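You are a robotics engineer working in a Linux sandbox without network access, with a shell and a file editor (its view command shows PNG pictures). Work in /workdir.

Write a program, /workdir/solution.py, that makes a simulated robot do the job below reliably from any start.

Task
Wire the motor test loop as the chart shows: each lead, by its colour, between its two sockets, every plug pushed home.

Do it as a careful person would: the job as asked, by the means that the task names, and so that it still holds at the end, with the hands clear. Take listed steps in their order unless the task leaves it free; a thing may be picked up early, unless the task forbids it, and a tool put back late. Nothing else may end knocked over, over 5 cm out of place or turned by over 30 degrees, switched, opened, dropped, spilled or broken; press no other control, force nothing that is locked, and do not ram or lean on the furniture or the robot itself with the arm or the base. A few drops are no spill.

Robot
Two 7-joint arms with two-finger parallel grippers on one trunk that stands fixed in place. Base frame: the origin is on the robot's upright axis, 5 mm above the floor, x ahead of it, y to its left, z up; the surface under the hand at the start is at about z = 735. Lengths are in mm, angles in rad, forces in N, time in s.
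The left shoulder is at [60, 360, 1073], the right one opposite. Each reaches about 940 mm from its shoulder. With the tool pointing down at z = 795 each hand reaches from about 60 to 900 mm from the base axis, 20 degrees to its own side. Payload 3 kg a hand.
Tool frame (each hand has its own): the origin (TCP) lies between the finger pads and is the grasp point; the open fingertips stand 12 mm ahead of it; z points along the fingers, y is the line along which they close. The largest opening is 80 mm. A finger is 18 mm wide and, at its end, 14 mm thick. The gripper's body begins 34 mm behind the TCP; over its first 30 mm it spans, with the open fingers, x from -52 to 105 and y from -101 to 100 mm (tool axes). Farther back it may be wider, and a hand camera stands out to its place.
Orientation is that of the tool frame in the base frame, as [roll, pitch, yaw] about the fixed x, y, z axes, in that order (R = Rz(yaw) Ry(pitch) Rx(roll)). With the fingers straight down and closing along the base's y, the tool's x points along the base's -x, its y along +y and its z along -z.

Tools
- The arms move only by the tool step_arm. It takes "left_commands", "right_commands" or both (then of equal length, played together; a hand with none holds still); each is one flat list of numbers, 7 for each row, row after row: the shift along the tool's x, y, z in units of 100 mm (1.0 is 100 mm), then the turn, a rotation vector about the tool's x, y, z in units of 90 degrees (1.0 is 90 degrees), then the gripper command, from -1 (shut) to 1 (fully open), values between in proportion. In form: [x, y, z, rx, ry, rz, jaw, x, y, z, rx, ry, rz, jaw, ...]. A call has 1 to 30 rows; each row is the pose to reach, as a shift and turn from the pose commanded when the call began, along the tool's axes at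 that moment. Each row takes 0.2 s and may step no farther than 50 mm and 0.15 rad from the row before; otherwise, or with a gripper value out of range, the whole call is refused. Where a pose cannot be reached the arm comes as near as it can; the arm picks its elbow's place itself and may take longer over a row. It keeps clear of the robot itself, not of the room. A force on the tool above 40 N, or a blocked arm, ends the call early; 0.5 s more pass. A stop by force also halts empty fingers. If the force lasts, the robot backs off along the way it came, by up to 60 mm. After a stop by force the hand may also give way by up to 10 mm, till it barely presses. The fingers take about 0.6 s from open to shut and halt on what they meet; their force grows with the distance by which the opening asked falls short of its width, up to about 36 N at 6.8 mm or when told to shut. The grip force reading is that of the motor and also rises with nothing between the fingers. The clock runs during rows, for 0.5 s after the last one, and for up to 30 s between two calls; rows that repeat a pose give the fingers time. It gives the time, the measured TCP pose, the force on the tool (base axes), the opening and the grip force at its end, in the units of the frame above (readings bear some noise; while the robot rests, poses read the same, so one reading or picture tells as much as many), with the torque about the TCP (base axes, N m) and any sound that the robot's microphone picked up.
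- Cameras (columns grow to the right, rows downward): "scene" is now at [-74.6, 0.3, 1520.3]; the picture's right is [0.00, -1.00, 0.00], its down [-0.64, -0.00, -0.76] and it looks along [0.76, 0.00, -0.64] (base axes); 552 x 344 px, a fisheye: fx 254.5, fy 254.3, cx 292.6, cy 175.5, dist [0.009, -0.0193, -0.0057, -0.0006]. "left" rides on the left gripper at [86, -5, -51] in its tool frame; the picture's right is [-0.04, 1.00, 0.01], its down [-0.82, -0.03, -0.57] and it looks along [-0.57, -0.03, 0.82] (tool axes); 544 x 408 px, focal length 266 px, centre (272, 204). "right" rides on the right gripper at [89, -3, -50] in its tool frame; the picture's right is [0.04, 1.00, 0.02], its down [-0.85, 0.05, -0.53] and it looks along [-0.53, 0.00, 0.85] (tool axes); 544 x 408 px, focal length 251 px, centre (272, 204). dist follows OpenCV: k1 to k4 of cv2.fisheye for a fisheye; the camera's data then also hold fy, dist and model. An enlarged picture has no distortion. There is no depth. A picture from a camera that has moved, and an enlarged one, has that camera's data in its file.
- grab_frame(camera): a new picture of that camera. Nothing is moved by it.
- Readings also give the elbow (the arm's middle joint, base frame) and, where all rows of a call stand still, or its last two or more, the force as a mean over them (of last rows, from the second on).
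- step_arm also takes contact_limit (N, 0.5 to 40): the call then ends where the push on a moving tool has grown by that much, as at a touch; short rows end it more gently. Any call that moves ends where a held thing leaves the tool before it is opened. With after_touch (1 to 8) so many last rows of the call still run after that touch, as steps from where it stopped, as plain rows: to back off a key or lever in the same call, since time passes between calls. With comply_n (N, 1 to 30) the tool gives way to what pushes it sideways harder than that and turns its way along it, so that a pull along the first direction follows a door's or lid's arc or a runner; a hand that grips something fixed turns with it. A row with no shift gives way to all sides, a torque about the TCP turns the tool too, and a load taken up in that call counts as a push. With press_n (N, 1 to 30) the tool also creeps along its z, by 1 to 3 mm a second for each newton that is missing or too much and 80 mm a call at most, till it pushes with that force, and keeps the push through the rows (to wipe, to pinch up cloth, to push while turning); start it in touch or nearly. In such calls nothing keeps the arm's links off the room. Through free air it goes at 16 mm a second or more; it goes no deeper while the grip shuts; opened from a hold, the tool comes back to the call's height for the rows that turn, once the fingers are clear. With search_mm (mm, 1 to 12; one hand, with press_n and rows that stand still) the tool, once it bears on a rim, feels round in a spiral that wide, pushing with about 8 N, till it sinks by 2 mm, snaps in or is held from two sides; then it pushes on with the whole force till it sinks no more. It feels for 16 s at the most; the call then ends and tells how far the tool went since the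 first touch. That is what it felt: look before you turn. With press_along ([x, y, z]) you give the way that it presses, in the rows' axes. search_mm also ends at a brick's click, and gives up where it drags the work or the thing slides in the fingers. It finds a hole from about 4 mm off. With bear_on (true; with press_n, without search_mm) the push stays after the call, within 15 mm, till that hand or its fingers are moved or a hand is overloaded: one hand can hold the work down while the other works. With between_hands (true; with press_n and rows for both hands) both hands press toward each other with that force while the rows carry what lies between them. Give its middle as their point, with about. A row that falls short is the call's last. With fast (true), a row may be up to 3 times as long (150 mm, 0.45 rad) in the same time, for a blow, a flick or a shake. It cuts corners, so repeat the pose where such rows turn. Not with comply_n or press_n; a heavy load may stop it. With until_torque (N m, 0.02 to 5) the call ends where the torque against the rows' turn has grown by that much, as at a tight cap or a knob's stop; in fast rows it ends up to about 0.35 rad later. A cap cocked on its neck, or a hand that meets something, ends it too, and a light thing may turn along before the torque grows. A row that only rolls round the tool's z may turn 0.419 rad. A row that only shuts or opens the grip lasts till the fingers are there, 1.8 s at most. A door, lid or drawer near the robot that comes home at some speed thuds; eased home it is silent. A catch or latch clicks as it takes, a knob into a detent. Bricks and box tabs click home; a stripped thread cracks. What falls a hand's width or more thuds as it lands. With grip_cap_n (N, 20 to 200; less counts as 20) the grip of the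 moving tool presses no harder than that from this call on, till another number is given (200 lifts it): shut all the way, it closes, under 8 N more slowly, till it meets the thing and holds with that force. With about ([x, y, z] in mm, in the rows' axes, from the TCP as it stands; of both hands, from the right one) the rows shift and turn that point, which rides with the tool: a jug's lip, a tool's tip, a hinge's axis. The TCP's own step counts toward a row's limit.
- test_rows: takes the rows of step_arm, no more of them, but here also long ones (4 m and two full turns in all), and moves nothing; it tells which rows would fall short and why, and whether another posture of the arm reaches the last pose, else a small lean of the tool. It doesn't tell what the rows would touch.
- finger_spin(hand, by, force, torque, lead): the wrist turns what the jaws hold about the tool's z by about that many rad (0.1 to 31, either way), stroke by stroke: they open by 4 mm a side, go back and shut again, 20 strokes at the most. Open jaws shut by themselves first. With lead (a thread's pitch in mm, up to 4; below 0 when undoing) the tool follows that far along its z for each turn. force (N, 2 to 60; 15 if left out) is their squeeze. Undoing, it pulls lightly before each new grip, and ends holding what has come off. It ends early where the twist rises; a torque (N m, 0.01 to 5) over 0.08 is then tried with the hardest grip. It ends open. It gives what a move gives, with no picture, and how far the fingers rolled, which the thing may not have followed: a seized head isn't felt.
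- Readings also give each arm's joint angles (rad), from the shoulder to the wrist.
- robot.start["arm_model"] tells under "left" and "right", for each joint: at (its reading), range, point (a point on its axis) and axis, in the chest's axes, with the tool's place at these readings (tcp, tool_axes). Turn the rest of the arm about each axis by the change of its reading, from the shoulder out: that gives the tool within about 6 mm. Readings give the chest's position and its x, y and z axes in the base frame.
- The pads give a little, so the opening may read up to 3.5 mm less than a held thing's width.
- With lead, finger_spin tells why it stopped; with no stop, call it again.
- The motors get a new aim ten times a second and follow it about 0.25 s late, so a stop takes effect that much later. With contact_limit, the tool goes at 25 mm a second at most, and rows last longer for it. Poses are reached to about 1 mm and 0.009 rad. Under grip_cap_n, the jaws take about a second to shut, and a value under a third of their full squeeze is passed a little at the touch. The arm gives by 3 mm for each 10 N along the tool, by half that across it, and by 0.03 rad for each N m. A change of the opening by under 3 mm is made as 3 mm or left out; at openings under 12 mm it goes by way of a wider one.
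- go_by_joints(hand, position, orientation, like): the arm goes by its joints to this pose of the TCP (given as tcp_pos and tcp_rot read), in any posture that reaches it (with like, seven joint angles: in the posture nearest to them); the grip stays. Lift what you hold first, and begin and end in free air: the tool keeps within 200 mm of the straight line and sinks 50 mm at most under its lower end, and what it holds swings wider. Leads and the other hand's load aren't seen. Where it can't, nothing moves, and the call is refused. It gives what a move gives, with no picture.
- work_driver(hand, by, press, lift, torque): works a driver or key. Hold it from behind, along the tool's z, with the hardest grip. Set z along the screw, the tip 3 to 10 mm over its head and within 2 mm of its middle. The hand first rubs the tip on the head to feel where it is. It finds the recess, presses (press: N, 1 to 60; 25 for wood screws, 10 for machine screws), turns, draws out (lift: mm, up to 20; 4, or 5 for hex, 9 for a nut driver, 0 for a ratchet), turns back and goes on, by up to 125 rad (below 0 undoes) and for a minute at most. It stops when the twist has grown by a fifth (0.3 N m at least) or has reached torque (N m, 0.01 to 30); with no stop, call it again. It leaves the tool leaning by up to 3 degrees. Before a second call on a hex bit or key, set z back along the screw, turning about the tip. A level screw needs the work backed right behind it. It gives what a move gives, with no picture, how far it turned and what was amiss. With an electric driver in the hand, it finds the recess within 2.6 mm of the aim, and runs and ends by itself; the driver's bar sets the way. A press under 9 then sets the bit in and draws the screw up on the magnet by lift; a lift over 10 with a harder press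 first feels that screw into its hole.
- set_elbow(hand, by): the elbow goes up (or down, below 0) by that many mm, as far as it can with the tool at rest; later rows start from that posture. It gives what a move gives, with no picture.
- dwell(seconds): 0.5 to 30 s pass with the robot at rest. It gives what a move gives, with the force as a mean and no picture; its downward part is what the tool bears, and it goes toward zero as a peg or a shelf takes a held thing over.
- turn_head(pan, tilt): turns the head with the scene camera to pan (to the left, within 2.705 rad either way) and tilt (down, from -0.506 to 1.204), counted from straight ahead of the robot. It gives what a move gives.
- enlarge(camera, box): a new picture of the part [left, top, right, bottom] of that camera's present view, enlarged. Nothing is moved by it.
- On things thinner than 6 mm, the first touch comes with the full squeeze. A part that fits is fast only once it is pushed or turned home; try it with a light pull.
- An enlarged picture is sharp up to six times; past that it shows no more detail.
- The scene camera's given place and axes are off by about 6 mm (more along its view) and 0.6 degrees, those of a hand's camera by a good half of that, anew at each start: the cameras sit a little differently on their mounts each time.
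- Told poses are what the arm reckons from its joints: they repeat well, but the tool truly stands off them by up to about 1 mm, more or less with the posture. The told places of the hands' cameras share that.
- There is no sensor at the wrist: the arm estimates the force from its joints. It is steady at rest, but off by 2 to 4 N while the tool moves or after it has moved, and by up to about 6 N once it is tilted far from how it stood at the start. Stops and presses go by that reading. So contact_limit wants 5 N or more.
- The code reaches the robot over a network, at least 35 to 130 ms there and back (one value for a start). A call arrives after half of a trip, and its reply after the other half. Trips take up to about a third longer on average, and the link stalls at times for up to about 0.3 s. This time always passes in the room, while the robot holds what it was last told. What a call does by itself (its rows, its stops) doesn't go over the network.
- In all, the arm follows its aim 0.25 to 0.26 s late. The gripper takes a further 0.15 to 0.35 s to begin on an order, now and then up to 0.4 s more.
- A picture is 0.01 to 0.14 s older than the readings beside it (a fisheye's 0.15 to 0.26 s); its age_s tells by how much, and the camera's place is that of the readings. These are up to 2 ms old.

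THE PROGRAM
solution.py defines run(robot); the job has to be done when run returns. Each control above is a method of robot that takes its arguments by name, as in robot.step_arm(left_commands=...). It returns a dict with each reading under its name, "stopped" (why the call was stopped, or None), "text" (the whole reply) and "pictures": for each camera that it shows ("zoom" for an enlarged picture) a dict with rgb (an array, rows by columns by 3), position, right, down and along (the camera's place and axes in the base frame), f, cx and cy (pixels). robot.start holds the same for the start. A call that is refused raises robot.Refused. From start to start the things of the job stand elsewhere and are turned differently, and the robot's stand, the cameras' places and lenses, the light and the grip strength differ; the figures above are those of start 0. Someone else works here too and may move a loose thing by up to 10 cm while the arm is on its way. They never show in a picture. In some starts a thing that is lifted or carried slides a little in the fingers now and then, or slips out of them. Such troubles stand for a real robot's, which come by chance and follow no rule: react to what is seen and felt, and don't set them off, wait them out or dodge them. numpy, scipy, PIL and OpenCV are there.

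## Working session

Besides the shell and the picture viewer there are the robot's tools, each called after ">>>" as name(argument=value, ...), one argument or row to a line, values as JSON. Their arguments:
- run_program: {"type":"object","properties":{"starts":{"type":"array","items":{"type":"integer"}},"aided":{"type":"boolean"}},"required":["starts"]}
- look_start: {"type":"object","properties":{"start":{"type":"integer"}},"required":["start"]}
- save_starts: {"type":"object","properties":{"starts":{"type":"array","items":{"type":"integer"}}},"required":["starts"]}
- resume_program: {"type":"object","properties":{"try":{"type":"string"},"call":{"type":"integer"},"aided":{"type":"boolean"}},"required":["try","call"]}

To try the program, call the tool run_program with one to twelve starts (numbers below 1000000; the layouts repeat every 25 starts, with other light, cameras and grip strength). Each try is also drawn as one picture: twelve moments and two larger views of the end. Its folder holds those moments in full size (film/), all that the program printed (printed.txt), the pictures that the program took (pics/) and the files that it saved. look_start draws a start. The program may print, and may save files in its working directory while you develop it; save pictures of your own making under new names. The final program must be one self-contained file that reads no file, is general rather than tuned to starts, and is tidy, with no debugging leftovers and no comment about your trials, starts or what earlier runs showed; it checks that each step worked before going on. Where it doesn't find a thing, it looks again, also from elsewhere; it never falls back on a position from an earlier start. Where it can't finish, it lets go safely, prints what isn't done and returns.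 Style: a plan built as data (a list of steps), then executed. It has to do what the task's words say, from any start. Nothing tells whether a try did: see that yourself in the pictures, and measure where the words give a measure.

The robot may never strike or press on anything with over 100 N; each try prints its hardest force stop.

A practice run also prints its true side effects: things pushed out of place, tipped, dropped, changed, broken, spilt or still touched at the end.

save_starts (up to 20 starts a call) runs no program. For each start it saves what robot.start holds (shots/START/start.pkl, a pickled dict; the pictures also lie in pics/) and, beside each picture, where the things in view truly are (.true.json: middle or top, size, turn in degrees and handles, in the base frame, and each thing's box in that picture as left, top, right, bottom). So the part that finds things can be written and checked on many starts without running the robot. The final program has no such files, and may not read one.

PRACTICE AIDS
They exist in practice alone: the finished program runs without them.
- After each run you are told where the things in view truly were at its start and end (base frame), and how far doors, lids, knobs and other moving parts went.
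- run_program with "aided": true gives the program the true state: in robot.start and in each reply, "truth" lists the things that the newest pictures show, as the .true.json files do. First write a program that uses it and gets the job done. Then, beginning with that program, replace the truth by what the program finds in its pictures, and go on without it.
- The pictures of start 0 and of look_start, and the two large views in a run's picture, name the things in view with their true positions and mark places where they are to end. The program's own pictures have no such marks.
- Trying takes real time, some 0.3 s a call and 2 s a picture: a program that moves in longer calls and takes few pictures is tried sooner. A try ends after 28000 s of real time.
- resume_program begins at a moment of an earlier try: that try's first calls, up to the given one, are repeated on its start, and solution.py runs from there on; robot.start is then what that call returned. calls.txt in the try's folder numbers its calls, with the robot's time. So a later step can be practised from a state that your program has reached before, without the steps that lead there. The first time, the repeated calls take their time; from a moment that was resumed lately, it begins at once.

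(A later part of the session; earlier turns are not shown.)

```bash
cd /workdir && cat src/f_job.py dev/hooks.py dev/build.sh
```

```text
# ---------------------------------------------------------------- the job

LOOK_OPENING = 60.0
STANDOFF = 75.0  # how far short of home the hand stops to look at socket and plug


class Job:
    """The robot, what it has found out, and the steps that it can take."""

    def __init__(self, robot):
        self.robot = robot
        self.head = Head(robot)
        self.arms = [Arm(robot, "left"), Arm(robot, "right")]
        self.bench = None
        self.skyline = None
        self.sighting = None  # the picture in which the boxes were found, and the sockets' pixels
        self.wiring = {}  # colour -> its two sockets, counted from the left
        self.seated = {}  # socket -> colour of the plug that is home in it
        self.sockets_for = {}  # arm -> the sockets' places as that arm reckons them

    def park(self):
        table_z = self.bench.table_z if self.bench else ROUGH_TABLE_Z
        for arm in self.arms:
            arm.park(table_z + CLEAR_HEIGHT)

    # Finding things

    def find_boxes(self):
        for pan, tilt in ((0.04, 0.68), (0.15, 0.62), (-0.1, 0.72), (0.45, 0.68), (-0.4, 0.68)):
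            self.head.aim(pan, tilt)
            near = 800 * along(pan) + (ROUGH_TABLE_Z + SOCKET_HEIGHT) * UP
            view = self.head.look(near, 2.6)
            pixels = find_terminals(view, near, SOCKET_RADIUS, (112, 152), 0.365)
            if pixels is not None:
                self.bench = Bench(view.on_plane(pixels, near))
                self.sighting = view.picture, pixels
                return
        raise Setback("the row of boxes is not to be seen")

    def read_chart(self):
        for aside, zoom in ((0, 3.6), (100, 5), (-100, 5), (0, 5), (280, 3.6), (-280, 3.6)):
            near = self.bench.world([280, aside, 170])
            view = self.head.look(near, zoom)
            terminals = find_terminals(view, near, 7.0, (62, 104), 0.42)
            self.wiring = (terminals is not None and read_wiring(view, terminals)) or {}
            if self.wiring:
                return
        raise Setback("the chart cannot be read")

    def sweep_poses(self, arm, back, height):
        """Poses along the row, from the arm's own end, that show each box from both sides."""
        middles = self.bench.local(self.bench.sockets)[:, 1].reshape(BOXES, 2).mean(1)
        stops = np.r_[middles[0] + 45, (middles[1:] + middles[:-1]) / 2, middles[-1] - 45]
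        for aside in stops[::arm.side]:
            position = self.bench.world([-back, aside, height])
            pose = Pose(position, arm.wrist_heading(self.bench.heading, position), np.radians(40))
            if arm.strain(position, pose.heading, pose.tilt) < 1:
                yield pose

    def sight_sockets(self, arm, back, height):
        """The sockets that one hand's camera can place from two sides, by their numbers."""
        sights = [[] for _ in self.bench.sockets]
        offset, reach, shifts = np.zeros(3), 40, []
        for pose in self.sweep_poses(arm, back, height):
            if not arm.try_move(pose, opening=40):
                break
            if len(shifts) < 2 and arm.calibrate_camera():
                shifts.append(arm.camera_shift)
            view = arm.look()
            for number, guess in enumerate(self.bench.sockets):
                if view.shows(guess + offset, 12):
                    seen = find_socket(view, guess + offset, self.bench.heading, number % 2, reach)
                    if seen is not None:
                        sights[number].append((view.picture, view.project(seen)))
                        offset, reach = seen - guess, 16
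        self.park()
        if not shifts:
            raise Setback(f"the {arm.name} camera does not make out its fingers")
        arm.camera_shift = np.mean(shifts, axis=0)
        found = {}
        for number, pairs in enumerate(sights):
            views = [(View(picture, arm.camera_shift), pixel) for picture, pixel in pairs]
            if len(views) > 1:
                point, miss = meet([v.origin for v, _ in views], [v.origin + v.rays(pixel) for v, pixel in views])
                if miss < 2.5:
                    found[number] = point
        return found

    def measure_sockets(self):
        found = {arm: {} for arm in self.arms}
        for back, height in ((115, 75), (95, 90), (135, 100)):
            for arm in self.arms:
                found[arm] = {**self.sight_sockets(arm, back, height), **found[arm]}
            places = [[own[n] for own in found.values() if n in own] for n in range(2 * BOXES)]
            if all(places):
                self.bench = Bench([np.mean(place, axis=0) for place in places])
                self.head.register(*self.sighting, self.bench.sockets)
                for arm, own in found.items():
                    self.sockets_for[arm] = [own.get(n, shared) for n, shared in enumerate(self.bench.sockets)]
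                return
        raise Setback("not all sockets can be measured")

    def survey(self):
        """Map the table with the scene camera."""
        self.park()
        bench = self.bench
        views = [self.head.look(bench.world([-130, aside, 0]), 5.2) for aside in (60, -230, 360)]
        corners = bench.world(grid([-420, 75], [-460, 580], [0]))
        if bench.outline is None:
            bench.outline = TableMap(bench, views, corners, 1.0, 3.5).table_outline()
        table = TableMap(bench, views, corners, 1.0, 3.5, self.seated_hulls())
        self.skyline = Skyline(bench, table, self.seated)
        return table

    def seated_hulls(self):
        plug = grid([-BARREL - CONE, 0], [-7, 7], [-7, 7]) @ self.bench.axes
        return [self.bench.sockets[socket] + plug for socket in self.seated]

    def look_pose(self, grasp):
        """A pose above a grasp from which the hand's camera has it in the middle of the picture."""
        arm = grasp.arm
        sight = arm.camera_place + 165 * arm.camera_axes[:, 2]
        pose = replace(grasp.pose, position=grasp.point - grasp.pose.axes @ sight)
        while not self.is_clear(arm, [pose, grasp.pose.at_z(pose.position[2])], LOOK_OPENING):
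            pose = pose.shifted(12 * UP)
        return pose

    def look_closely(self, grasp):
        arm, pose = grasp.arm, self.look_pose(grasp)
        over = max(self.bench.table_z + CLEAR_HEIGHT, pose.position[2])
        detour = [arm.aim.at_z(max(over, arm.aim.position[2])), pose.at_z(over)]
        arm.move(*([] if self.is_clear(arm, [arm.aim, pose], LOOK_OPENING) else detour), pose, opening=LOOK_OPENING)
        hulls = [arm.to_base(finger) for finger in finger_hulls(arm.opening)] + self.seated_hulls()
        corners = grasp.point + grid([-110, 110], [-110, 110], [0])
        return TableMap(self.bench, [arm.look(grasp.point, 1.7)], corners, 0.5, grasp.point[2] - self.bench.table_z, hulls)

    def is_clear(self, arm, poses, opening=24):
        shape = np.vstack([arm.shape(opening), [[28, 0, 30]]])
        path = [poses[0]] + interpolate(poses, 12)
        return self.skyline.clears(np.vstack([pose.position + shape @ pose.axes.T for pose in path]))

    # Handling a lead

    def wire_lead(self, colour, leniency):
        """Get both plugs of one lead home."""
        setbacks = []
        for _ in range(10):
            sockets = self.wiring[colour]
            taken = [socket for socket in sockets if socket in self.seated]
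            if len(taken) == 2:
                return
            anchor = self.bench.sockets[taken[0]] - 45 * along(self.bench.heading) if taken else None
            lead = Lead(colour, [socket for socket in sockets if socket not in taken], anchor, setbacks)
            survey = self.survey()
            planner = Planner(self.bench, survey, self.skyline, lead, leniency)
            transfer = self.first_in_reach(planner.transfers(self.arms, survey.plugs(colour)[:len(lead.open_sockets)]))
            if transfer is None:
                raise Setback(f"the {colour} lead cannot be taken as it lies")
            try:
                transfer = self.confirm(planner, transfer)
                self.carry_out(colour, transfer)
            except Setback as setback:
                print(f"{colour} lead: {setback}; trying again")
                setbacks.append(transfer.grasp)
                self.let_go(transfer.grasp.arm)
        if not all(socket in self.seated for socket in self.wiring[colour]):
            raise Setback(f"the {colour} lead is not connected yet")

    def first_in_reach(self, transfers):
        for transfer in itertools.islice(transfers, 25):
            grasp = transfer.grasp
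            if grasp.arm.can_follow([self.look_pose(grasp), grasp.pose, *self.route(transfer), transfer.goal]):
                return transfer
        return None

    def confirm(self, planner, transfer):
        """Look from the hand and fit the transfer to what lies there now."""
        for _ in range(3):
            planned = transfer.grasp
            table = self.look_closely(planned)
            transfer = self.first_in_reach(planner.revised(transfer, table, table.plugs(planner.lead.colour), self.arms))
            if transfer is None:
                raise Setback("seen from close by, it cannot be taken there")
            if length(transfer.grasp.point - planned.point) < 36:
                return transfer
        raise Setback("it does not lie where it was seen")

    def carry_out(self, colour, transfer):
        grasp, arm = transfer.grasp, transfer.grasp.arm
        held = self.take(grasp)
        arm.move(*self.route(transfer), step=22)
        self.check_hold(grasp)
        if transfer.socket is None:
            self.lay_down(arm, transfer.goal)
        else:
            self.plug_in(arm, colour, transfer.socket, held)

    def take(self, grasp):
        """Feel for the table with the fingers astride the lead, and shut them."""
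        arm = grasp.arm
        z = arm.aim.position[2]
        while not self.is_clear(arm, [arm.aim.at_z(z), grasp.pose.at_z(z)], LOOK_OPENING):
            z += 12
        above = grasp.pose.shifted(14 * UP)
        arm.move(arm.aim.at_z(z), grasp.pose.at_z(z), above.shifted(8 * UP), step=30, opening=grasp.opening)
        arm.move(above, step=3)
        arm.take_measured_as_aim()
        for _ in range(2):
            arm.try_move(grasp.pose.shifted(-4 * UP), step=1.5, contact_limit=6)
            rise = arm.position[2] - grasp.pose.position[2]
            if rise < 2.2:
                break
        if rise > (4.0 if grasp.on_barrel else 2.5):
            raise Setback("a finger came down on something")
        arm.set_opening(0)
        self.check_hold(grasp)
        middle = self.bench.at_height(grasp.point, rise + PLUG_RADIUS)
        held = arm.to_tool([middle + distance * along(grasp.lead_heading) for distance in (grasp.to_front, grasp.to_front + PIN)])
        return held * [1, 0, 1]

    @staticmethod
    def check_hold(grasp):
        least, most = (6.5, 11.5) if grasp.on_barrel else (0.6, 8.0)
        if not least < grasp.arm.opening < most:
            raise Setback(f"the fingers do not hold it (they are {grasp.arm.opening} mm apart)")

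    def route(self, transfer):
        """The way from a grasp to just short of its goal, as low as is safe."""
        grasp, goal = transfer.grasp, transfer.goal
        trail = min(grasp.to_front - GRIP_BEHIND, LONGEST_DANGLE)
        if transfer.socket is not None:
            last = [goal.shifted(-STANDOFF * along(self.bench.heading) + 15 * UP)]
        else:
            ahead = along(goal.heading - grasp.pose.heading + grasp.lead_heading)
            last = [goal.shifted(22 * UP)]
            if 0 < trail < LONGEST_DANGLE:
                last.insert(0, goal.shifted(0.8 * trail * ahead + (trail + 25) * UP))
        z = max(self.bench.table_z + 62, last[0].position[2])
        while not self.is_clear(grasp.arm, [grasp.pose.at_z(z), last[0].at_z(z)]):
            z += 12
        return [grasp.pose.at_z(z), last[0].at_z(z), *last]

    def lay_down(self, arm, pose):
        arm.try_move(pose.shifted(1.5 * UP), step=4, contact_limit=8)
        arm.set_opening(20)
        arm.move(arm.aim.shifted(25 * UP), step=10)

    def let_go(self, arm):
        """Put down whatever the hand still holds, clear of the boxes, and open it."""
        if arm.asked_opening > 0:
            return
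        down = arm.aim.at_z(self.bench.table_z + finger_drop(arm.aim.tilt))
        if arm.opening > 0.5 and arm.position[2] > down.position[2] + 6:
            for _ in range(12):
                if self.bench.local(down.position)[0] < -130 and self.is_clear(arm, [down]):
                    break
                down = down.shifted(-15 * along(self.bench.heading))
            arm.try_move(down.at_z(arm.aim.position[2]), step=15)
            arm.try_move(down.shifted(1.5 * UP), step=4, contact_limit=8)
        arm.set_opening(22)

    # Plugging in

    def plug_in(self, arm, colour, number, held):
        inward = along(self.bench.heading)
        socket = self.sockets_for[arm][number]
        view = arm.look(socket, 2.5)
        seen = find_socket(view, socket, self.bench.heading, number % 2, 6)
        if seen is not None:
            ray = view.rays(view.project(seen))
            socket = view.origin + ray * ((socket - view.origin) @ ray)
        arm.look(arm.to_base(held[0] - (held[1] - held[0]) * 0.8), 2.5)
        front, tip = held
        pose = arm.aim
        home = replace(pose, position=socket + PIN * inward - pose.axes @ tip)
        arm.move(home.shifted(-(PIN + 22) * inward), step=15)
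        arm.move(home.shifted(-(PIN + 12) * inward), step=2.5)
        arm.take_measured_as_aim()
        arm.move(home.shifted(-(PIN + 4) * inward), step=2)
        arm.take_measured_as_aim()
        arm.sounds.clear()
        arm.try_move(home, step=1.5, contact_limit=6)
        arm.press(inward, 27, search_mm=5)
        snapped = any("snap" in sound for sound in arm.sounds)
        short = (home.position - arm.position) @ inward
        if not snapped:
            arm.move(arm.aim.shifted(-30 * inward), step=4)
            raise Setback(f"the plug stopped {short:.1f} mm short of home")
        arm.set_opening(19)
        arm.move(arm.aim.shifted(22 * UP - 6 * inward), step=8)
        arm.move(pose.shifted(12 * UP), step=25)
        arm.look(socket - 18 * inward, 2.5)
        self.seated[number] = colour

    def lead_order(self):
        """The colours that are not done; first those whose plugs lie nearest to the boxes."""
        survey = self.survey()

        def depth(colour):
            return -max((self.bench.local(plug.behind(GRIP_BEHIND))[0] for plug in survey.plugs(colour)[:2]), default=0)

        return sorted(self.unfinished(), key=depth)

    def unfinished(self):
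        return [colour for colour in COLOURS if sum(c == colour for c in self.seated.values()) < 2]


@dataclass(frozen=True)
class Step:
    title: str
    action: object
    arguments: tuple = ()


PREPARATION = [
    Step("clear the view", Job.park),
    Step("find the boxes", Job.find_boxes),
    Step("read the chart", Job.read_chart),
    Step("measure the sockets", Job.measure_sockets),
]
LENIENCIES = (0.0, 0.0, 1.0, 2.0, 3.0)  # one for each round of wiring


def wiring_plan(job, leniency):
    return [Step(f"connect the {colour} lead", Job.wire_lead, (colour, leniency)) for colour in job.lead_order()]


def execute(job, step):
    """Take one step; tells whether it worked."""
    try:
        step.action(job, *step.arguments)
        return True
    except (Setback, job.robot.Refused) as trouble:
        print(f"Could not {step.title}: {trouble}")
        for arm in job.arms:
            job.let_go(arm)
        return False


def run(robot):
    job = Job(robot)
    if all(execute(job, step) for step in PREPARATION):
        for leniency in LENIENCIES:
            if job.unfinished():
                for step in wiring_plan(job, leniency):
                    execute(job, step)
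    execute(job, Step("take the hands away", Job.park))
    left_over = job.unfinished()
    print(f"Not done: the {', '.join(left_over)} lead(s)." if left_over else "All leads are connected.")


# ---- development hooks
import pickle, time, traceback
_log={};_out=open('trace.txt','w');_T0=time.time();_S={'n':0,'truth':None,'clock':0,'ctx':'','pic':0}
_print=print
np.set_printoptions(precision=1,suppress=True,linewidth=200)
def note(*a): _print('%3d %4.0f'%(_S['n'],_S['clock']),*a,file=_out,flush=True)
def print(*a): note('PRINT',*a); _print(*a)
class _R:
    def __init__(s,r): s.r=r; s.start=r.start; s.Refused=r.Refused
    def __getattr__(s,name):
        def f(**kw):
            _S['n']+=1
            try: r=getattr(s.r,name)(**kw)
            except s.Refused as e: note('REFUSED',name,e); raise
            _S['truth']=r.get('truth'); _S['clock']=r.get('clock',_S['clock'])
            if name=='test_rows' and 'short' in r['text']: note('  test',r['text'][:130])
            if name=='step_arm':
                h='left' if 'left_commands' in kw else 'right'
                ex={k:v for k,v in r.items() if not k.startswith(('left_','right_','chest','head ','truth','pictures','text','clock','stopped','left joints','right joints'))}
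                st=r['stopped'] or ''
                if ex or (st and 'as was asked' not in st): note('  reply',st[15:110],ex,r[h+'_wrist_force'],r[h+'_opening'])
            for c,p in r['pictures'].items():
                _S['pic']+=1; j=_S.get('job'); cam=kw.get('camera')
                arm=[a for a in j.arms if a.name==cam] if j else []
                _log[_S['pic']]=dict({k:v for k,v in p.items() if k!='rgb'},file='%03d_%s.png'%(_S['pic'],c),cam=cam,ctx=_S['ctx'],truth=r.get('truth'),call=_S['n'],
                    **(dict(pose=(arm[0].position,arm[0].axes),opening=arm[0].opening,shift=arm[0].camera_shift) if arm else {}))
            return r
        return f
def _wrap(cls,name,pre=None,post=None):
    if not hasattr(cls,name): return
    o=getattr(cls,name)
    def f(s,*a,**k):
        c=_S['ctx'];_S['ctx']=name
        if pre: pre(s,*a)
        try: r=o(s,*a,**k)
        finally: _S['ctx']=c
        if post: post(s,r,*a)
        return r
    setattr(cls,name,f)
def _tp(j,colour): return [j.bench.local(o['centre']).round().astype(int).tolist()+[o['tilt']] for o in _S['truth'] or [] if o['name']==colour+' plug']
def _tr(j,t):
    if t is None: return 'none'
    g=t.grasp;b=j.bench;D=lambda a:int(round(np.degrees(a)))
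    return '%s at %s lead %d hand %d tilt %d op %d front %.0f cost %.1f -> %s'%(g.arm.name,b.local(g.point)[:2].round(),D(wrap(g.lead_heading-b.heading)),D(g.pose.heading-b.heading),D(g.pose.tilt),g.opening,g.to_front,g.cost,
        'socket %d'%t.socket if t.socket is not None else 'lay %s %d'%(b.local(t.goal.position)[:2].round(),D(wrap(t.goal.heading-g.pose.heading+g.lead_heading-b.heading))))
_PAL=np.array([(0,0,255),(0,230,255),(0,200,0),(255,80,0),(0,0,0),(170,170,170),(255,255,255),(90,60,90)],np.uint8)
def _map(j,m,*a):
    im=_PAL[m.labels]; im[m.bulky]=(200,200,120); cv2.imwrite('map%03d.png'%_S['pic'],im[::-1,::-1]); _log['seated',_S['pic']]=dict(j.seated)
def _ms(j,r):
    note('sockets',j.bench.origin,round(np.degrees(j.bench.heading),1),'head',j.head.shift,np.degrees(j.head.turn),[a.camera_shift for a in j.arms],'true table',[o['foot_top_z'][0] for o in _S['truth'] or [] if 'plug' in o['name']][:2])
    for a in j.arms: note('  own',a.name,*j.bench.local(j.sockets_for[a]).T)
_wrap(Job,'__init__',None,lambda j,r,*a:_S.update(job=j))
_wrap(Job,'measure_sockets',None,_ms)
_wrap(Job,'read_chart',None,lambda j,r:note(j.wiring))
_wrap(Job,'survey',None,_map);_wrap(Job,'look_closely',None,_map)
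_wrap(Job,'wire_lead',lambda j,c,l:(note('=== lead',c,l),_S.update(col=c)))
_wrap(Planner,'transfers',lambda p,arms,plugs:note('survey p%d'%_S['pic'],[(p.bench.local(q.behind(11))[:2].round().astype(int).tolist(),int(np.degrees(wrap(q.heading-p.bench.heading))),round(float(q.score),2)) for q in plugs],_tp(p,p.lead.colour)))
_wrap(Job,'confirm',lambda j,p,t:note(' plan',_tr(j,t)),lambda j,r,p,t:note(' do p%d'%_S['pic'],_tr(j,r)))
_wrap(Job,'take',None,lambda j,r,g:note('  took rise %.1f op %.1f grip %.0f'%(g.arm.position[2]-g.pose.position[2],g.arm.opening,g.arm.reply[g.arm.name+'_grip_force']),g.arm.force))
_wrap(Job,'plug_in',None,lambda j,r,arm,c,*a:note('  plugged p%d'%_S['pic'],_tp(j,c)))
_wrap(Arm,'press',lambda a,*k:note('  press from',_S['job'].bench.local(a.position),a.force),lambda a,*k:note('  press to',_S['job'].bench.local(a.position)))
_run=run
def run(robot):
    try: _run(_R(robot))
    except Exception: note(traceback.format_exc()); raise
    finally:
        j=_S.get('job'); note('real time %.0f'%(time.time()-_T0))
        if j and j.bench: _log['job']=dict(sockets=j.bench.sockets,origin=j.bench.origin,outline=j.bench.outline,head=(j.head.shift,j.head.turn))
        pickle.dump(_log,open('log.pkl','wb'))
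#!/bin/bash
cd /workdir; if [ "$1" = final ]; then cat src/*.py > solution.py; else cat src/*.py dev/hooks.py "$@" > solution.py; fi; python3 -m py_compile solution.py && wc -l solution.py
```

```bash
cd /workdir && cat src/c_map.py src/d_arm.py
```

```text
# ---------------------------------------------------------------- the table and what lies on it

class Bench:
    """The row of boxes. Its own axes run into the sockets, to the left and up from the table."""

    def __init__(self, sockets):
        self.sockets = np.array(sockets)
        self.heading = heading_of(self.sockets[:2].mean(0) - self.sockets[-2:].mean(0)) - np.pi / 2
        self.axes = np.array([along(self.heading), across(self.heading), UP])
        self.origin = self.sockets.mean(0) - SOCKET_HEIGHT * UP
        self.outline = None  # corners of the table top, once it has been seen

    @property
    def table_z(self):
        return self.origin[2]

    def local(self, points):
        return (np.asarray(points) - self.origin) @ self.axes.T

    def world(self, points):
        return self.origin + np.asarray(points, float) @ self.axes

    def at_height(self, points, height):
        return np.asarray(points) * [1, 1, 0] + (self.table_z + height) * UP

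    def blocks(self):
        """Low and high corners, in the bench's axes, of the boxes and the fittings on them."""
        blocks = []
        for foot in self.local(self.sockets.reshape(BOXES, 2, 3).mean(1)) * [1, 1, 0]:
            blocks.append((foot + [0, -BOX_WIDTH / 2, 0], foot + [BOX_DEPTH, BOX_WIDTH / 2, BOX_HEIGHT]))
            blocks.append((foot + [10, -42, BOX_HEIGHT], foot + [BOX_DEPTH - 10, 42, BOX_FITTING_HEIGHT]))
        return blocks

    def hulls(self):
        return [self.world(grid(*zip(low, high))) for low, high in self.blocks()]


@dataclass
class Plug:
    colour: str
    front: np.ndarray  # middle of the barrel's front face
    heading: float  # the way that the pin points
    score: float = 0.0

    def behind(self, distance):
        return self.front - distance * along(self.heading)


def label_pixels(rgb, usable, surely_table, cell):
    """Labels for a picture from above, and the mask of what looks like the bare table top."""
    smooth = blur(rgb, 0.7)
    logs = np.log(smooth + 12)
    table = np.median(logs[surely_table if surely_table.sum() * cell ** 2 > 3000 else usable], axis=0)
    tint = logs - logs[..., 1:2]
    off_tint = np.abs(tint - (table - table[1])).max(-1)
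    off_light = np.abs(logs[..., 1] - table[1])
    plain = shrink(usable & (off_tint < 0.17) & (off_light < 0.6), 1.5)
    for _ in range(2):
        weight = blur(plain, 9 / cell)[..., None] + 0.01
        ground = (blur(logs * plain[..., None], 9 / cell) + 0.01 * table) / weight
        red, green, blue = np.moveaxis(logs - ground, -1, 0)
        plain &= np.abs(green) < 0.15
    warm, cool = tint[..., 0], tint[..., 2]
    light = (red + green) / 2
    glaring = (smooth[..., 0] > 225) & (light > 0.2) & (green - blue > -0.1)
    greyish = np.abs(warm - cool) < 0.55 * (ground[..., 0] - ground[..., 2])
    tests = {
        "red": (warm > 0.6) & (red - green > 0.3),
        "green": (warm < -0.22) & (red - green < -0.3) & (cool < -0.15),
        "blue": (cool > 0.15) & (cool - warm > 0.3),
        "yellow": (((1.4 * light - blue > 0.3) & (green - blue > 0.08)) | glaring) & (red - green < 0.2),
    }
    apart = ~grow(np.any(list(tests.values()), axis=0), 2.5 / cell)
    dark = (light < -0.9) | ((light < -0.55) & (greyish | (red - blue < -0.15)))
    sheen = (greyish & grow(dark & apart, 3 / cell)) | shrink(grow(dark & apart, 2 / cell), 2 / cell)
    tests["black"] = ((dark | sheen) & apart) | (light < -1.1)
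    odd = (np.abs(red - green) > 0.14) | (np.abs(blue - green) > 0.18) | (green > 0.3) | dark
    labels = np.select([~usable, *tests.values(), odd], [UNSEEN, *map(COLOURS.index, tests), OTHER], TABLE)
    return labels.astype(np.uint8), plain & (off_light < 0.33)


class TableMap:
    """What some views show on the table, as a grid of labels along the base's x and y."""

    def __init__(self, bench, views, corners, cell, height, hulls=()):
        self.bench, self.cell, self.eye = bench, cell, views[0].origin
        self.low = bench.at_height(np.min(corners, axis=0), height)
        shape = tuple((np.ptp(corners, axis=0)[:2] / cell).astype(int) + 1)
        points = self.points(np.indices(shape).transpose(1, 2, 0))
        self.labels = np.full(shape, UNSEEN, np.uint8)
        self.bare = np.zeros(shape, bool)
        self.on_table = self.inside([bench.outline]) if bench.outline is not None else np.ones(shape, bool)
        shadows = [self.seen_at(hull) for hull in bench.hulls() + list(hulls) if hull[:, 2].min() < self.eye[2] - 20]
        free = self.on_table & ~grow(self.inside(shadows), 1.5 / cell)
        before = self.inside([bench.world(grid([-250, 0], [-300, 400], [0]))])
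        for view in views:
            usable = free & view.shows(points)
            if usable.sum() * cell ** 2 < 1500:
                continue
            window = ndimage.find_objects(usable.astype(np.uint8))[0]
            labels, bare = label_pixels(view.resample(points[window]), usable[window], (usable & before)[window], cell)
            self.labels[window] = np.where(self.labels[window] == UNSEEN, labels, self.labels[window])
            self.bare[window] |= bare
        self.bulky = self.find_bulky()
        self.labels[self.bulky] = OTHER

    def points(self, indices):
        indices = np.asarray(indices, float)
        return self.low + np.concatenate([indices * self.cell, np.zeros_like(indices[..., :1])], -1)

    def indices(self, points):
        return (np.asarray(points) - self.low)[..., :2] / self.cell

    def at(self, image, points):
        return pick_pixels(image, self.indices(points)[..., ::-1])

    def seen_at(self, points, z=None):
        """Where the sight lines through points meet the level z, by default that of the map."""
        drop = np.maximum(self.eye[2] - points[..., 2:], 15.0)
        return self.eye + (points - self.eye) * (self.eye[2] - (self.low[2] if z is None else z)) / drop

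    def inside(self, hulls):
        mask = np.zeros(self.labels.shape, np.uint8)
        for hull in hulls:
            cv2.fillConvexPoly(mask, cv2.convexHull(np.round(self.indices(hull)[:, ::-1]).astype(np.int32)), 1)
        return mask > 0

    def table_outline(self):
        top = grow(shrink(self.bare, 3 / self.cell), 10 / self.cell)
        parts, _ = ndimage.label(shrink(top, 9 / self.cell))
        cells = np.argwhere(parts == np.bincount(parts.ravel())[1:].argmax() + 1)
        return self.points(cv2.convexHull(cells.astype(np.int32))[:, 0])

    def find_bulky(self):
        """Things other than leads: patches that are too broad for a plug and have no cord."""
        cords = np.zeros(self.labels.shape, bool)
        for index in range(len(COLOURS)):
            mask = self.labels == index
            parts, count = ndimage.label(grow(mask, 1.5 / self.cell))
            spans = [max(s.stop - s.start for s in box) * self.cell for box in ndimage.find_objects(parts)]
            cords |= np.r_[False, np.greater(spans, 62)][parts]
        things = (self.labels != TABLE) & (self.labels != UNSEEN) & ~grow(cords, 2 / self.cell)
        cores = shrink(grow(things, 3 / self.cell), 11.5 / self.cell)
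        return grow(cores, 12 / self.cell) & ~cords

    def plugs(self, colour):
        """Loose plugs of a colour, the clearest first: broad stretches in which a cord ends."""
        own = self.labels == COLOURS.index(colour)
        unsure = ((self.labels < TABLE) & ~own) | (self.labels == UNSEEN)
        present = blur(own + 0.5 * unsure, 0.8 / self.cell)
        absent = 1 - blur(own, 0.8 / self.cell)
        seeds = np.argwhere(blur(own, 3 / self.cell) > 0.72)
        seeds = self.points(seeds[(seeds % max(1, round(2 / self.cell)) == 0).all(1)])
        poses = np.array([[x, y, h] for x, y, _ in seeds for h in np.arange(32) * np.pi / 16]).reshape(-1, 3)
        scores = self.plug_scores(poses, present, absent)
        found = []
        while len(poses) and scores.max() > 0.45 and len(found) < 6:
            pose = poses[scores.argmax()]
            keep = length(poses[:, :2] - pose[:2]) > 10
            poses, scores = poses[keep], scores[keep]
            for step in (1.0, 0.3):
                tries = pose + grid(*[np.arange(-3, 4) * step] * 3) * [1, 1, 0.05]
                fits = self.plug_scores(tries, present, absent)
                pose = tries[fits >= fits.max() - 0.004].mean(0)
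            middle = self.seen_at(np.r_[pose[:2], self.low[2]], self.bench.table_z + PLUG_RADIUS)
            plug = Plug(colour, middle + BARREL / 2 * along(pose[2]), wrap(pose[2]), fits.max())
            if plug.score > 0.55 and all(length(middle - p.behind(BARREL / 2)) > 9 for p in found):
                found.append(plug)
        return sorted(found, key=lambda plug: -plug.score)

    def plug_scores(self, poses, present, absent):
        """How well plugs fit whose barrels have these middles and headings (x, y, heading)."""
        middles = np.column_stack([poses[:, :2], np.full(len(poses), self.low[2])])
        ahead, aside = along(poses[:, 2]), across(poses[:, 2])
        slant = (middles - self.eye) / (self.eye[2] - self.low[2])
        wide = PLUG_RADIUS * np.hypot(1, (slant * aside).sum(1))
        long = BARREL / 2 + 0.7 * PLUG_RADIUS * np.abs((slant * ahead).sum(1))

        def probe(image, spots):
            """Spots are given in half lengths and half widths of the barrel as it is seen."""
            return self.at(image, middles[:, None] + (ahead * long[:, None])[:, None] * spots[:, :1]
                           + (aside * wide[:, None])[:, None] * spots[:, 1:])

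        stations = np.linspace(-0.75, 0.75, 6)
        parts = [
            probe(present, grid(stations, [-0.75, 0.75])).mean(1),
            probe(present, grid([0.9], [-0.5, 0, 0.5])).mean(1),
            probe(present, grid([-1.1, -1.3, -1.5], [0])).mean(1),
            probe(present, grid([-2.5], np.linspace(-1.6, 1.6, 13))).max(1) / 0.8,
            probe(absent, grid(stations, [-1.3, 1.3])).mean(1),
            probe(absent, grid([1.12, 1.25], [-0.7, 0.7])).mean(1),
            probe(absent, grid([2.3], np.linspace(-1, 1, 7))).min(1) * 0.35 + 0.65,
        ]
        return np.prod(np.clip(parts, 0.02, 1), axis=0) ** 0.5

    def cord(self, colour, start):
        """Points along a cord, its headings there towards start, and how far along it start is."""
        own = self.labels == COLOURS.index(colour)
        ridge = blur(own, 1.5 / self.cell)
        crest = ridge > np.maximum(0.45, 0.93 * ndimage.maximum_filter(ridge, int(3 / self.cell) | 1))
        cells = np.argwhere(own & crest)
        cells = cells[np.unique(cells // round(5 / self.cell), axis=0, return_index=True)[1]]
        dx, dy = np.gradient(ridge)
        twice = [blur(part, 3 / self.cell)[tuple(cells.T)] for part in (2 * dx * dy, dx * dx - dy * dy)]
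        headings = np.arctan2(*twice) / 2 + np.pi / 2
        points = self.seen_at(self.points(cells), self.bench.table_z + CORD_RADIUS)
        nodes = np.vstack([start, points])[:, :2]
        gaps = length(nodes[:, None] - nodes)
        links = np.where(gaps < 45, gaps + 0.5 * np.maximum(gaps - 12, 0) + 0.01, 0)
        links[0] = np.where(gaps[0] < gaps[0, 1:].min(initial=150) + 10, gaps[0] + 0.01, 0)
        distances = csgraph.dijkstra(sparse.csr_matrix(links), indices=0)[1:]
        linked = np.isfinite(distances)
        points, headings, distances = points[linked], headings[linked], distances[linked]
        steps, gains = points - points[:, None], distances - distances[:, None]
        near = (length(steps) < 20) & (np.abs(gains) < 30)
        away = (np.einsum("ijk,ik->ij", steps, along(headings)) * gains * near).sum(1) > 0
        return points, wrap(headings + np.pi * away), distances

    def clearances(self, colour):
        """Two images: the distance to the lead of this colour, and to everything else."""
        own = self.labels == COLOURS.index(colour)
        odd = (self.labels == OTHER) | (self.labels == COLOURS.index("black"))
        odd = grow(shrink(odd & ~grow(own, 3 / self.cell), 1.1 / self.cell), 1.1 / self.cell)
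        foreign = odd | ((self.labels < COLOURS.index("black")) & ~own)
        return [self.distances_to(mask) for mask in (own, foreign)]

    def distances_to(self, mask):
        return np.minimum(cv2.distanceTransform((~mask).astype(np.uint8), cv2.DIST_L2, 5) * self.cell, 999)


class Skyline:
    """The heights above the table that a hand has to clear: boxes, seated plugs, other things."""

    CELL = 2.0
    LOW = np.array([-520.0, -700.0])
    SHAPE = (380, 750)

    def __init__(self, bench, survey, seated):
        self.bench = bench
        cells = self.LOW + np.indices(self.SHAPE).transpose(1, 2, 0) * self.CELL
        floor = bench.world(np.dstack([cells, np.zeros(self.SHAPE)]))
        aside = np.abs(cells[..., 1]) > np.abs(bench.local(bench.sockets)[:, 1]).max()
        heights = 38.0 * (aside & (survey.at(survey.bulky.astype(np.float32), floor) > 0.5))
        plugs = [(foot + [-BARREL - CONE - 12, -7, 0], foot + [0, 7, PLUG_RADIUS])
                 for foot in bench.local(bench.sockets[list(seated)])]
        for low, high in bench.blocks() + plugs:
            under = ((cells >= low[:2]) & (cells <= high[:2])).all(-1)
            heights[under] = np.maximum(heights[under], high[2])
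        self.heights = cv2.dilate(heights, disc(5 / self.CELL))

    def clears(self, points):
        """Whether all points, along the last axis but one, are above what stands there."""
        local = self.bench.local(points)
        cells = np.clip(np.round((local[..., :2] - self.LOW) / self.CELL), 0, np.subtract(self.SHAPE, 1)).astype(int)
        heights = self.heights[cells[..., 0], cells[..., 1]]
        return ((heights == 0) | (local[..., 2] > heights + 3)).all(-1)


# ---------------------------------------------------------------- the robot

FINGER_TIP, FINGER_HALF_WIDTH, FINGER_THICKNESS = 12.0, 9.0, 14.5
PARK_JOINTS = [-0.19, -0.24, 0.0, 2.31, 0.0, 1.07, -1.76]


def tool_axes(heading, tilt):
    """Tool rotation(s) with the camera towards heading and the fingers tilted that way too."""
    level, tilt = along(heading), np.asarray(tilt, float)[..., None]
    x = np.cos(tilt) * level + np.sin(tilt) * UP
    z = np.sin(tilt) * level - np.cos(tilt) * UP
    return np.stack([x, np.cross(z, x), z], -1)


def finger_drop(tilt):
    """How far the lowest edge of the fingers is below the TCP."""
    return FINGER_TIP * np.cos(tilt) + FINGER_HALF_WIDTH * np.abs(np.sin(tilt))


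def finger_hulls(opening):
    """Corner points of the two fingers, in the tool's axes."""
    finger = np.vstack([grid([-9, 9], [0, FINGER_THICKNESS], [FINGER_TIP, -5]), grid([-11, 11], [10, 27], [-24, -35])])
    return [(finger + [0, opening / 2, 0]) * [1, side, 1] for side in (-1, 1)]


@dataclass(frozen=True)
class Pose:
    position: np.ndarray
    heading: float  # not wrapped: it also tells which way round the wrist is turned
    tilt: float

    @property
    def axes(self):
        return tool_axes(self.heading, self.tilt)

    def shifted(self, by):
        return replace(self, position=self.position + by)

    def at_z(self, z):
        return self.shifted((z - self.position[2]) * UP)


def interpolate(poses, step, turn=0.13):
    """The poses after the first, with as many between them as the step and the turn call for."""
    path = []
    for a, b in zip(poses, poses[1:]):
        shift, swing, lean = b.position - a.position, b.heading - a.heading, b.tilt - a.tilt
        count = int(max(length(shift) / step, np.hypot(swing, lean) / turn)) + 1
        path += [Pose(a.position + part * shift, a.heading + part * swing, a.tilt + part * lean)
                 for part in np.arange(1, count + 1) / count]
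    return path


def enlarge(robot, camera, size, pixel, zoom, square=False):
    half = (np.full(2, size[0]) if square else np.asarray(size)) / zoom / 2
    middle = np.clip(pixel, half, size - half)
    return robot.enlarge(camera=camera, box=np.r_[middle - half, middle + half].tolist())["pictures"]["zoom"]


class Head:
    """The scene camera, a fisheye of which only enlarged, undistorted parts are used."""

    def __init__(self, robot):
        self.robot = robot
        self.frame = None
        self.shift, self.turn = np.zeros(3), np.zeros(3)

    def aim(self, pan, tilt):
        self.robot.turn_head(pan=float(pan), tilt=float(tilt))
        self.robot.dwell(seconds=0.5)
        self.frame = self.robot.grab_frame(camera="scene")["pictures"]["scene"]

    def look(self, point, zoom):
        frame = View(self.frame, self.shift, self.turn)
        local = (point - frame.origin) @ frame.axes
        radius = max(length(local[:2]), 1e-6)
        angle = np.arctan2(radius, local[2])
        angle *= 1 + sum(k * angle ** (2 * i + 2) for i, k in enumerate(self.frame.get("dist", ())))
        pixel = frame.centre + frame.focal * angle * local[:2] / radius
        return View(enlarge(self.robot, "scene", frame.size, pixel, zoom, square=True), self.shift, self.turn)

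    def register(self, picture, pixels, points):
        """Correct the camera's place so that the points fall on their pixels."""
        def misfit(guess):
            misses = View(picture, guess[:3], guess[3:]).project(points) - pixels
            return np.r_[misses.ravel() / 0.5, guess[:3] / 6, guess[3:] / 0.01]

        fit = optimize.least_squares(misfit, np.zeros(6), x_scale=[6] * 3 + [0.01] * 3, loss="soft_l1").x
        self.shift, self.turn = fit[:3], fit[3:]


class Arm:
    """One arm with its gripper and camera."""

    def __init__(self, robot, name):
        self.robot, self.name = robot, name
        self.side = 1 if name == "left" else -1
        self.reply = robot.start
        self.shoulder = np.add(robot.start["chest position"], robot.start["arm_model"][name]["point"][0])
        self.park_pose = Pose(self.shoulder + [460, self.side * 90, 10], self.side * np.pi / 2, 0.0)
        self.asked_opening = self.opening
        self.sounds = []
        self.take_measured_as_aim()
        frame = View(robot.start["pictures"][name])
        self.frame = frame
        self.camera_axes = self.axes.T @ frame.axes
        self.camera_place = self.axes.T @ (frame.origin - self.position)
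        self.camera_shift = np.zeros(3)

    # Readings

    @property
    def position(self):
        return np.array(self.reply[f"{self.name}_tcp_pos"])

    @property
    def axes(self):
        return Rotation.from_euler("xyz", self.reply[f"{self.name}_tcp_rot"]).as_matrix()

    @property
    def opening(self):
        return self.reply[f"{self.name}_opening"]

    @property
    def force(self):
        return np.array(self.reply[f"{self.name}_wrist_force"])

    def to_base(self, points):
        return self.position + np.asarray(points) @ self.axes.T

    def to_tool(self, points):
        return (np.asarray(points) - self.position) @ self.axes

    def take_measured_as_aim(self):
        heading = self.wrist_heading(heading_of(self.axes[:, 1]) + np.pi / 2, self.position)
        tilt = np.arctan2(self.axes[:, 2] @ along(heading), -self.axes[2, 2])
        self.aim, self.aim_axes = Pose(self.position, float(heading), float(tilt)), self.axes

    # Reach and shape

    def wrist_heading(self, heading, position):
        """The heading, give or take full turns, that is nearest the middle of the wrist's range."""
        middle = heading_of(position - self.shoulder) + self.side * 1.95
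        return middle + wrap(heading - middle)

    def strain(self, position, heading, tilt):
        """0 for an easy pose, 1 and more where the arm is too stretched or the wrist too twisted."""
        fingers = tool_axes(heading, tilt)[..., 2]
        span = self.shoulder - (position - 210 * fingers)
        axial = (span * fingers).sum(-1)
        stretch = np.hypot(axial, np.sqrt(np.maximum(length(span) ** 2 - axial ** 2, 0)) - 88)
        twist = np.abs(heading - heading_of(position - self.shoulder) - self.side * 1.95)
        return np.maximum(np.maximum((stretch - 640) / 66, (twist - 2.1) / 0.45), 0)

    def shape(self, opening=24):
        """Points on the outside of the hand, in the tool's axes."""
        width = np.linspace(-102, 102, 17)
        camera = self.camera_place + grid([-16, 0, 16], [-16, 0, 16], [-30, 0]) @ self.camera_axes.T
        return np.vstack([*finger_hulls(opening), camera, grid([-20, 0, 20], width, [-34]),
                          grid([-26, 26], width, [-65]), grid([-32, 32], width[::2], [-100]),
                          grid([-53], [-18, 0, 18], [-44, -85])])

    def can_follow(self, poses):
        rows = self.rows(interpolate([self.aim, *poses], 400, 0.9))
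        try:
            return "short" not in self.robot.test_rows(**rows)["text"]
        except self.robot.Refused:
            return False

    # Moves

    def rows(self, poses):
        rows = [np.r_[(pose.position - self.aim.position) @ self.aim_axes / 100,
                      Rotation.from_matrix(self.aim_axes.T @ pose.axes).as_rotvec() / (np.pi / 2),
                      np.clip(self.asked_opening / 40 - 1, -1, 1)] for pose in poses]
        return {f"{self.name}_commands": np.concatenate(rows).tolist()}

    def send(self, poses, **options):
        """Play one call's rows; tells whether they ran to their end."""
        self.reply = self.robot.step_arm(**self.rows(poses), **options)
        self.sounds.append(str(self.reply.get("heard", "")))
        whole = not self.reply["stopped"] and "out of reach" not in self.reply["text"]
        if whole and "press_n" not in options:
            self.aim, self.aim_axes = poses[-1], poses[-1].axes
        else:
            self.take_measured_as_aim()
        return whole

    def try_move(self, *poses, step=40, opening=None, **options):
        if opening is not None:
            self.asked_opening = opening
        path = interpolate([self.aim, *poses], step)
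        return all(self.send(path[i:i + 22], **options) for i in range(0, len(path), 22))

    def move(self, *poses, **options):
        if not self.try_move(*poses, **options):
            raise Setback(f"the {self.name} arm did not get there ({self.reply['stopped'] or 'out of reach'})")

    def settle(self, pose, tolerance=0.5):
        """Take out what the arm is left short of a pose."""
        for _ in range(2):
            turn = Rotation.from_matrix(self.axes.T @ pose.axes).magnitude()
            if length(self.position - pose.position) > tolerance or turn > 0.012:
                self.take_measured_as_aim()
                self.move(pose)

    def set_opening(self, opening):
        self.try_move(self.aim, opening=opening)

    def press(self, direction, force, **options):
        way = (direction @ self.aim_axes).tolist()
        self.send([self.aim] * (3 if options else 12), press_n=force, press_along=way, **options)

    def park(self, clear_z):
        """Go up to clear_z, then out of the scene camera's way, and into the usual posture."""
        if self.aim is self.park_pose:
            return
        for _ in range(3):
            if (self.try_move(self.aim.at_z(max(clear_z, self.aim.position[2])))
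                    and self.try_move(self.park_pose, step=48)):
                break
        else:
            if self.position[2] < clear_z - 30:
                raise Setback(f"the {self.name} arm cannot get clear")
        try:
            self.reply = self.robot.go_by_joints(
                hand=self.name, position=self.park_pose.position.tolist(), like=PARK_JOINTS,
                orientation=Rotation.from_matrix(self.park_pose.axes).as_euler("xyz").tolist())
        except self.robot.Refused:
            pass
        self.take_measured_as_aim()
        if length(self.position - self.park_pose.position) < 3:
            self.aim, self.aim_axes = self.park_pose, self.park_pose.axes

    # Camera

    def look(self, point=None, zoom=1):
        if point is None:
            return View(self.robot.grab_frame(camera=self.name)["pictures"][self.name], self.camera_shift)
        local = (self.to_tool(point) - self.camera_place) @ self.camera_axes - self.camera_shift
        pixel = self.frame.centre + self.frame.focal * local[:2] / local[2]
        return View(enlarge(self.robot, self.name, self.frame.size, pixel, zoom), self.camera_shift)

    def calibrate_camera(self):
        """Correct the camera's place by where it sees the fingers; tells whether that worked."""
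        view = View(self.look(self.to_base([5, 0, 3]), 2.1).picture)
        shift = finger_shift(view, self.position, self.axes, self.opening)
        if shift is not None:
            self.camera_shift = shift
        return shift is not None
```

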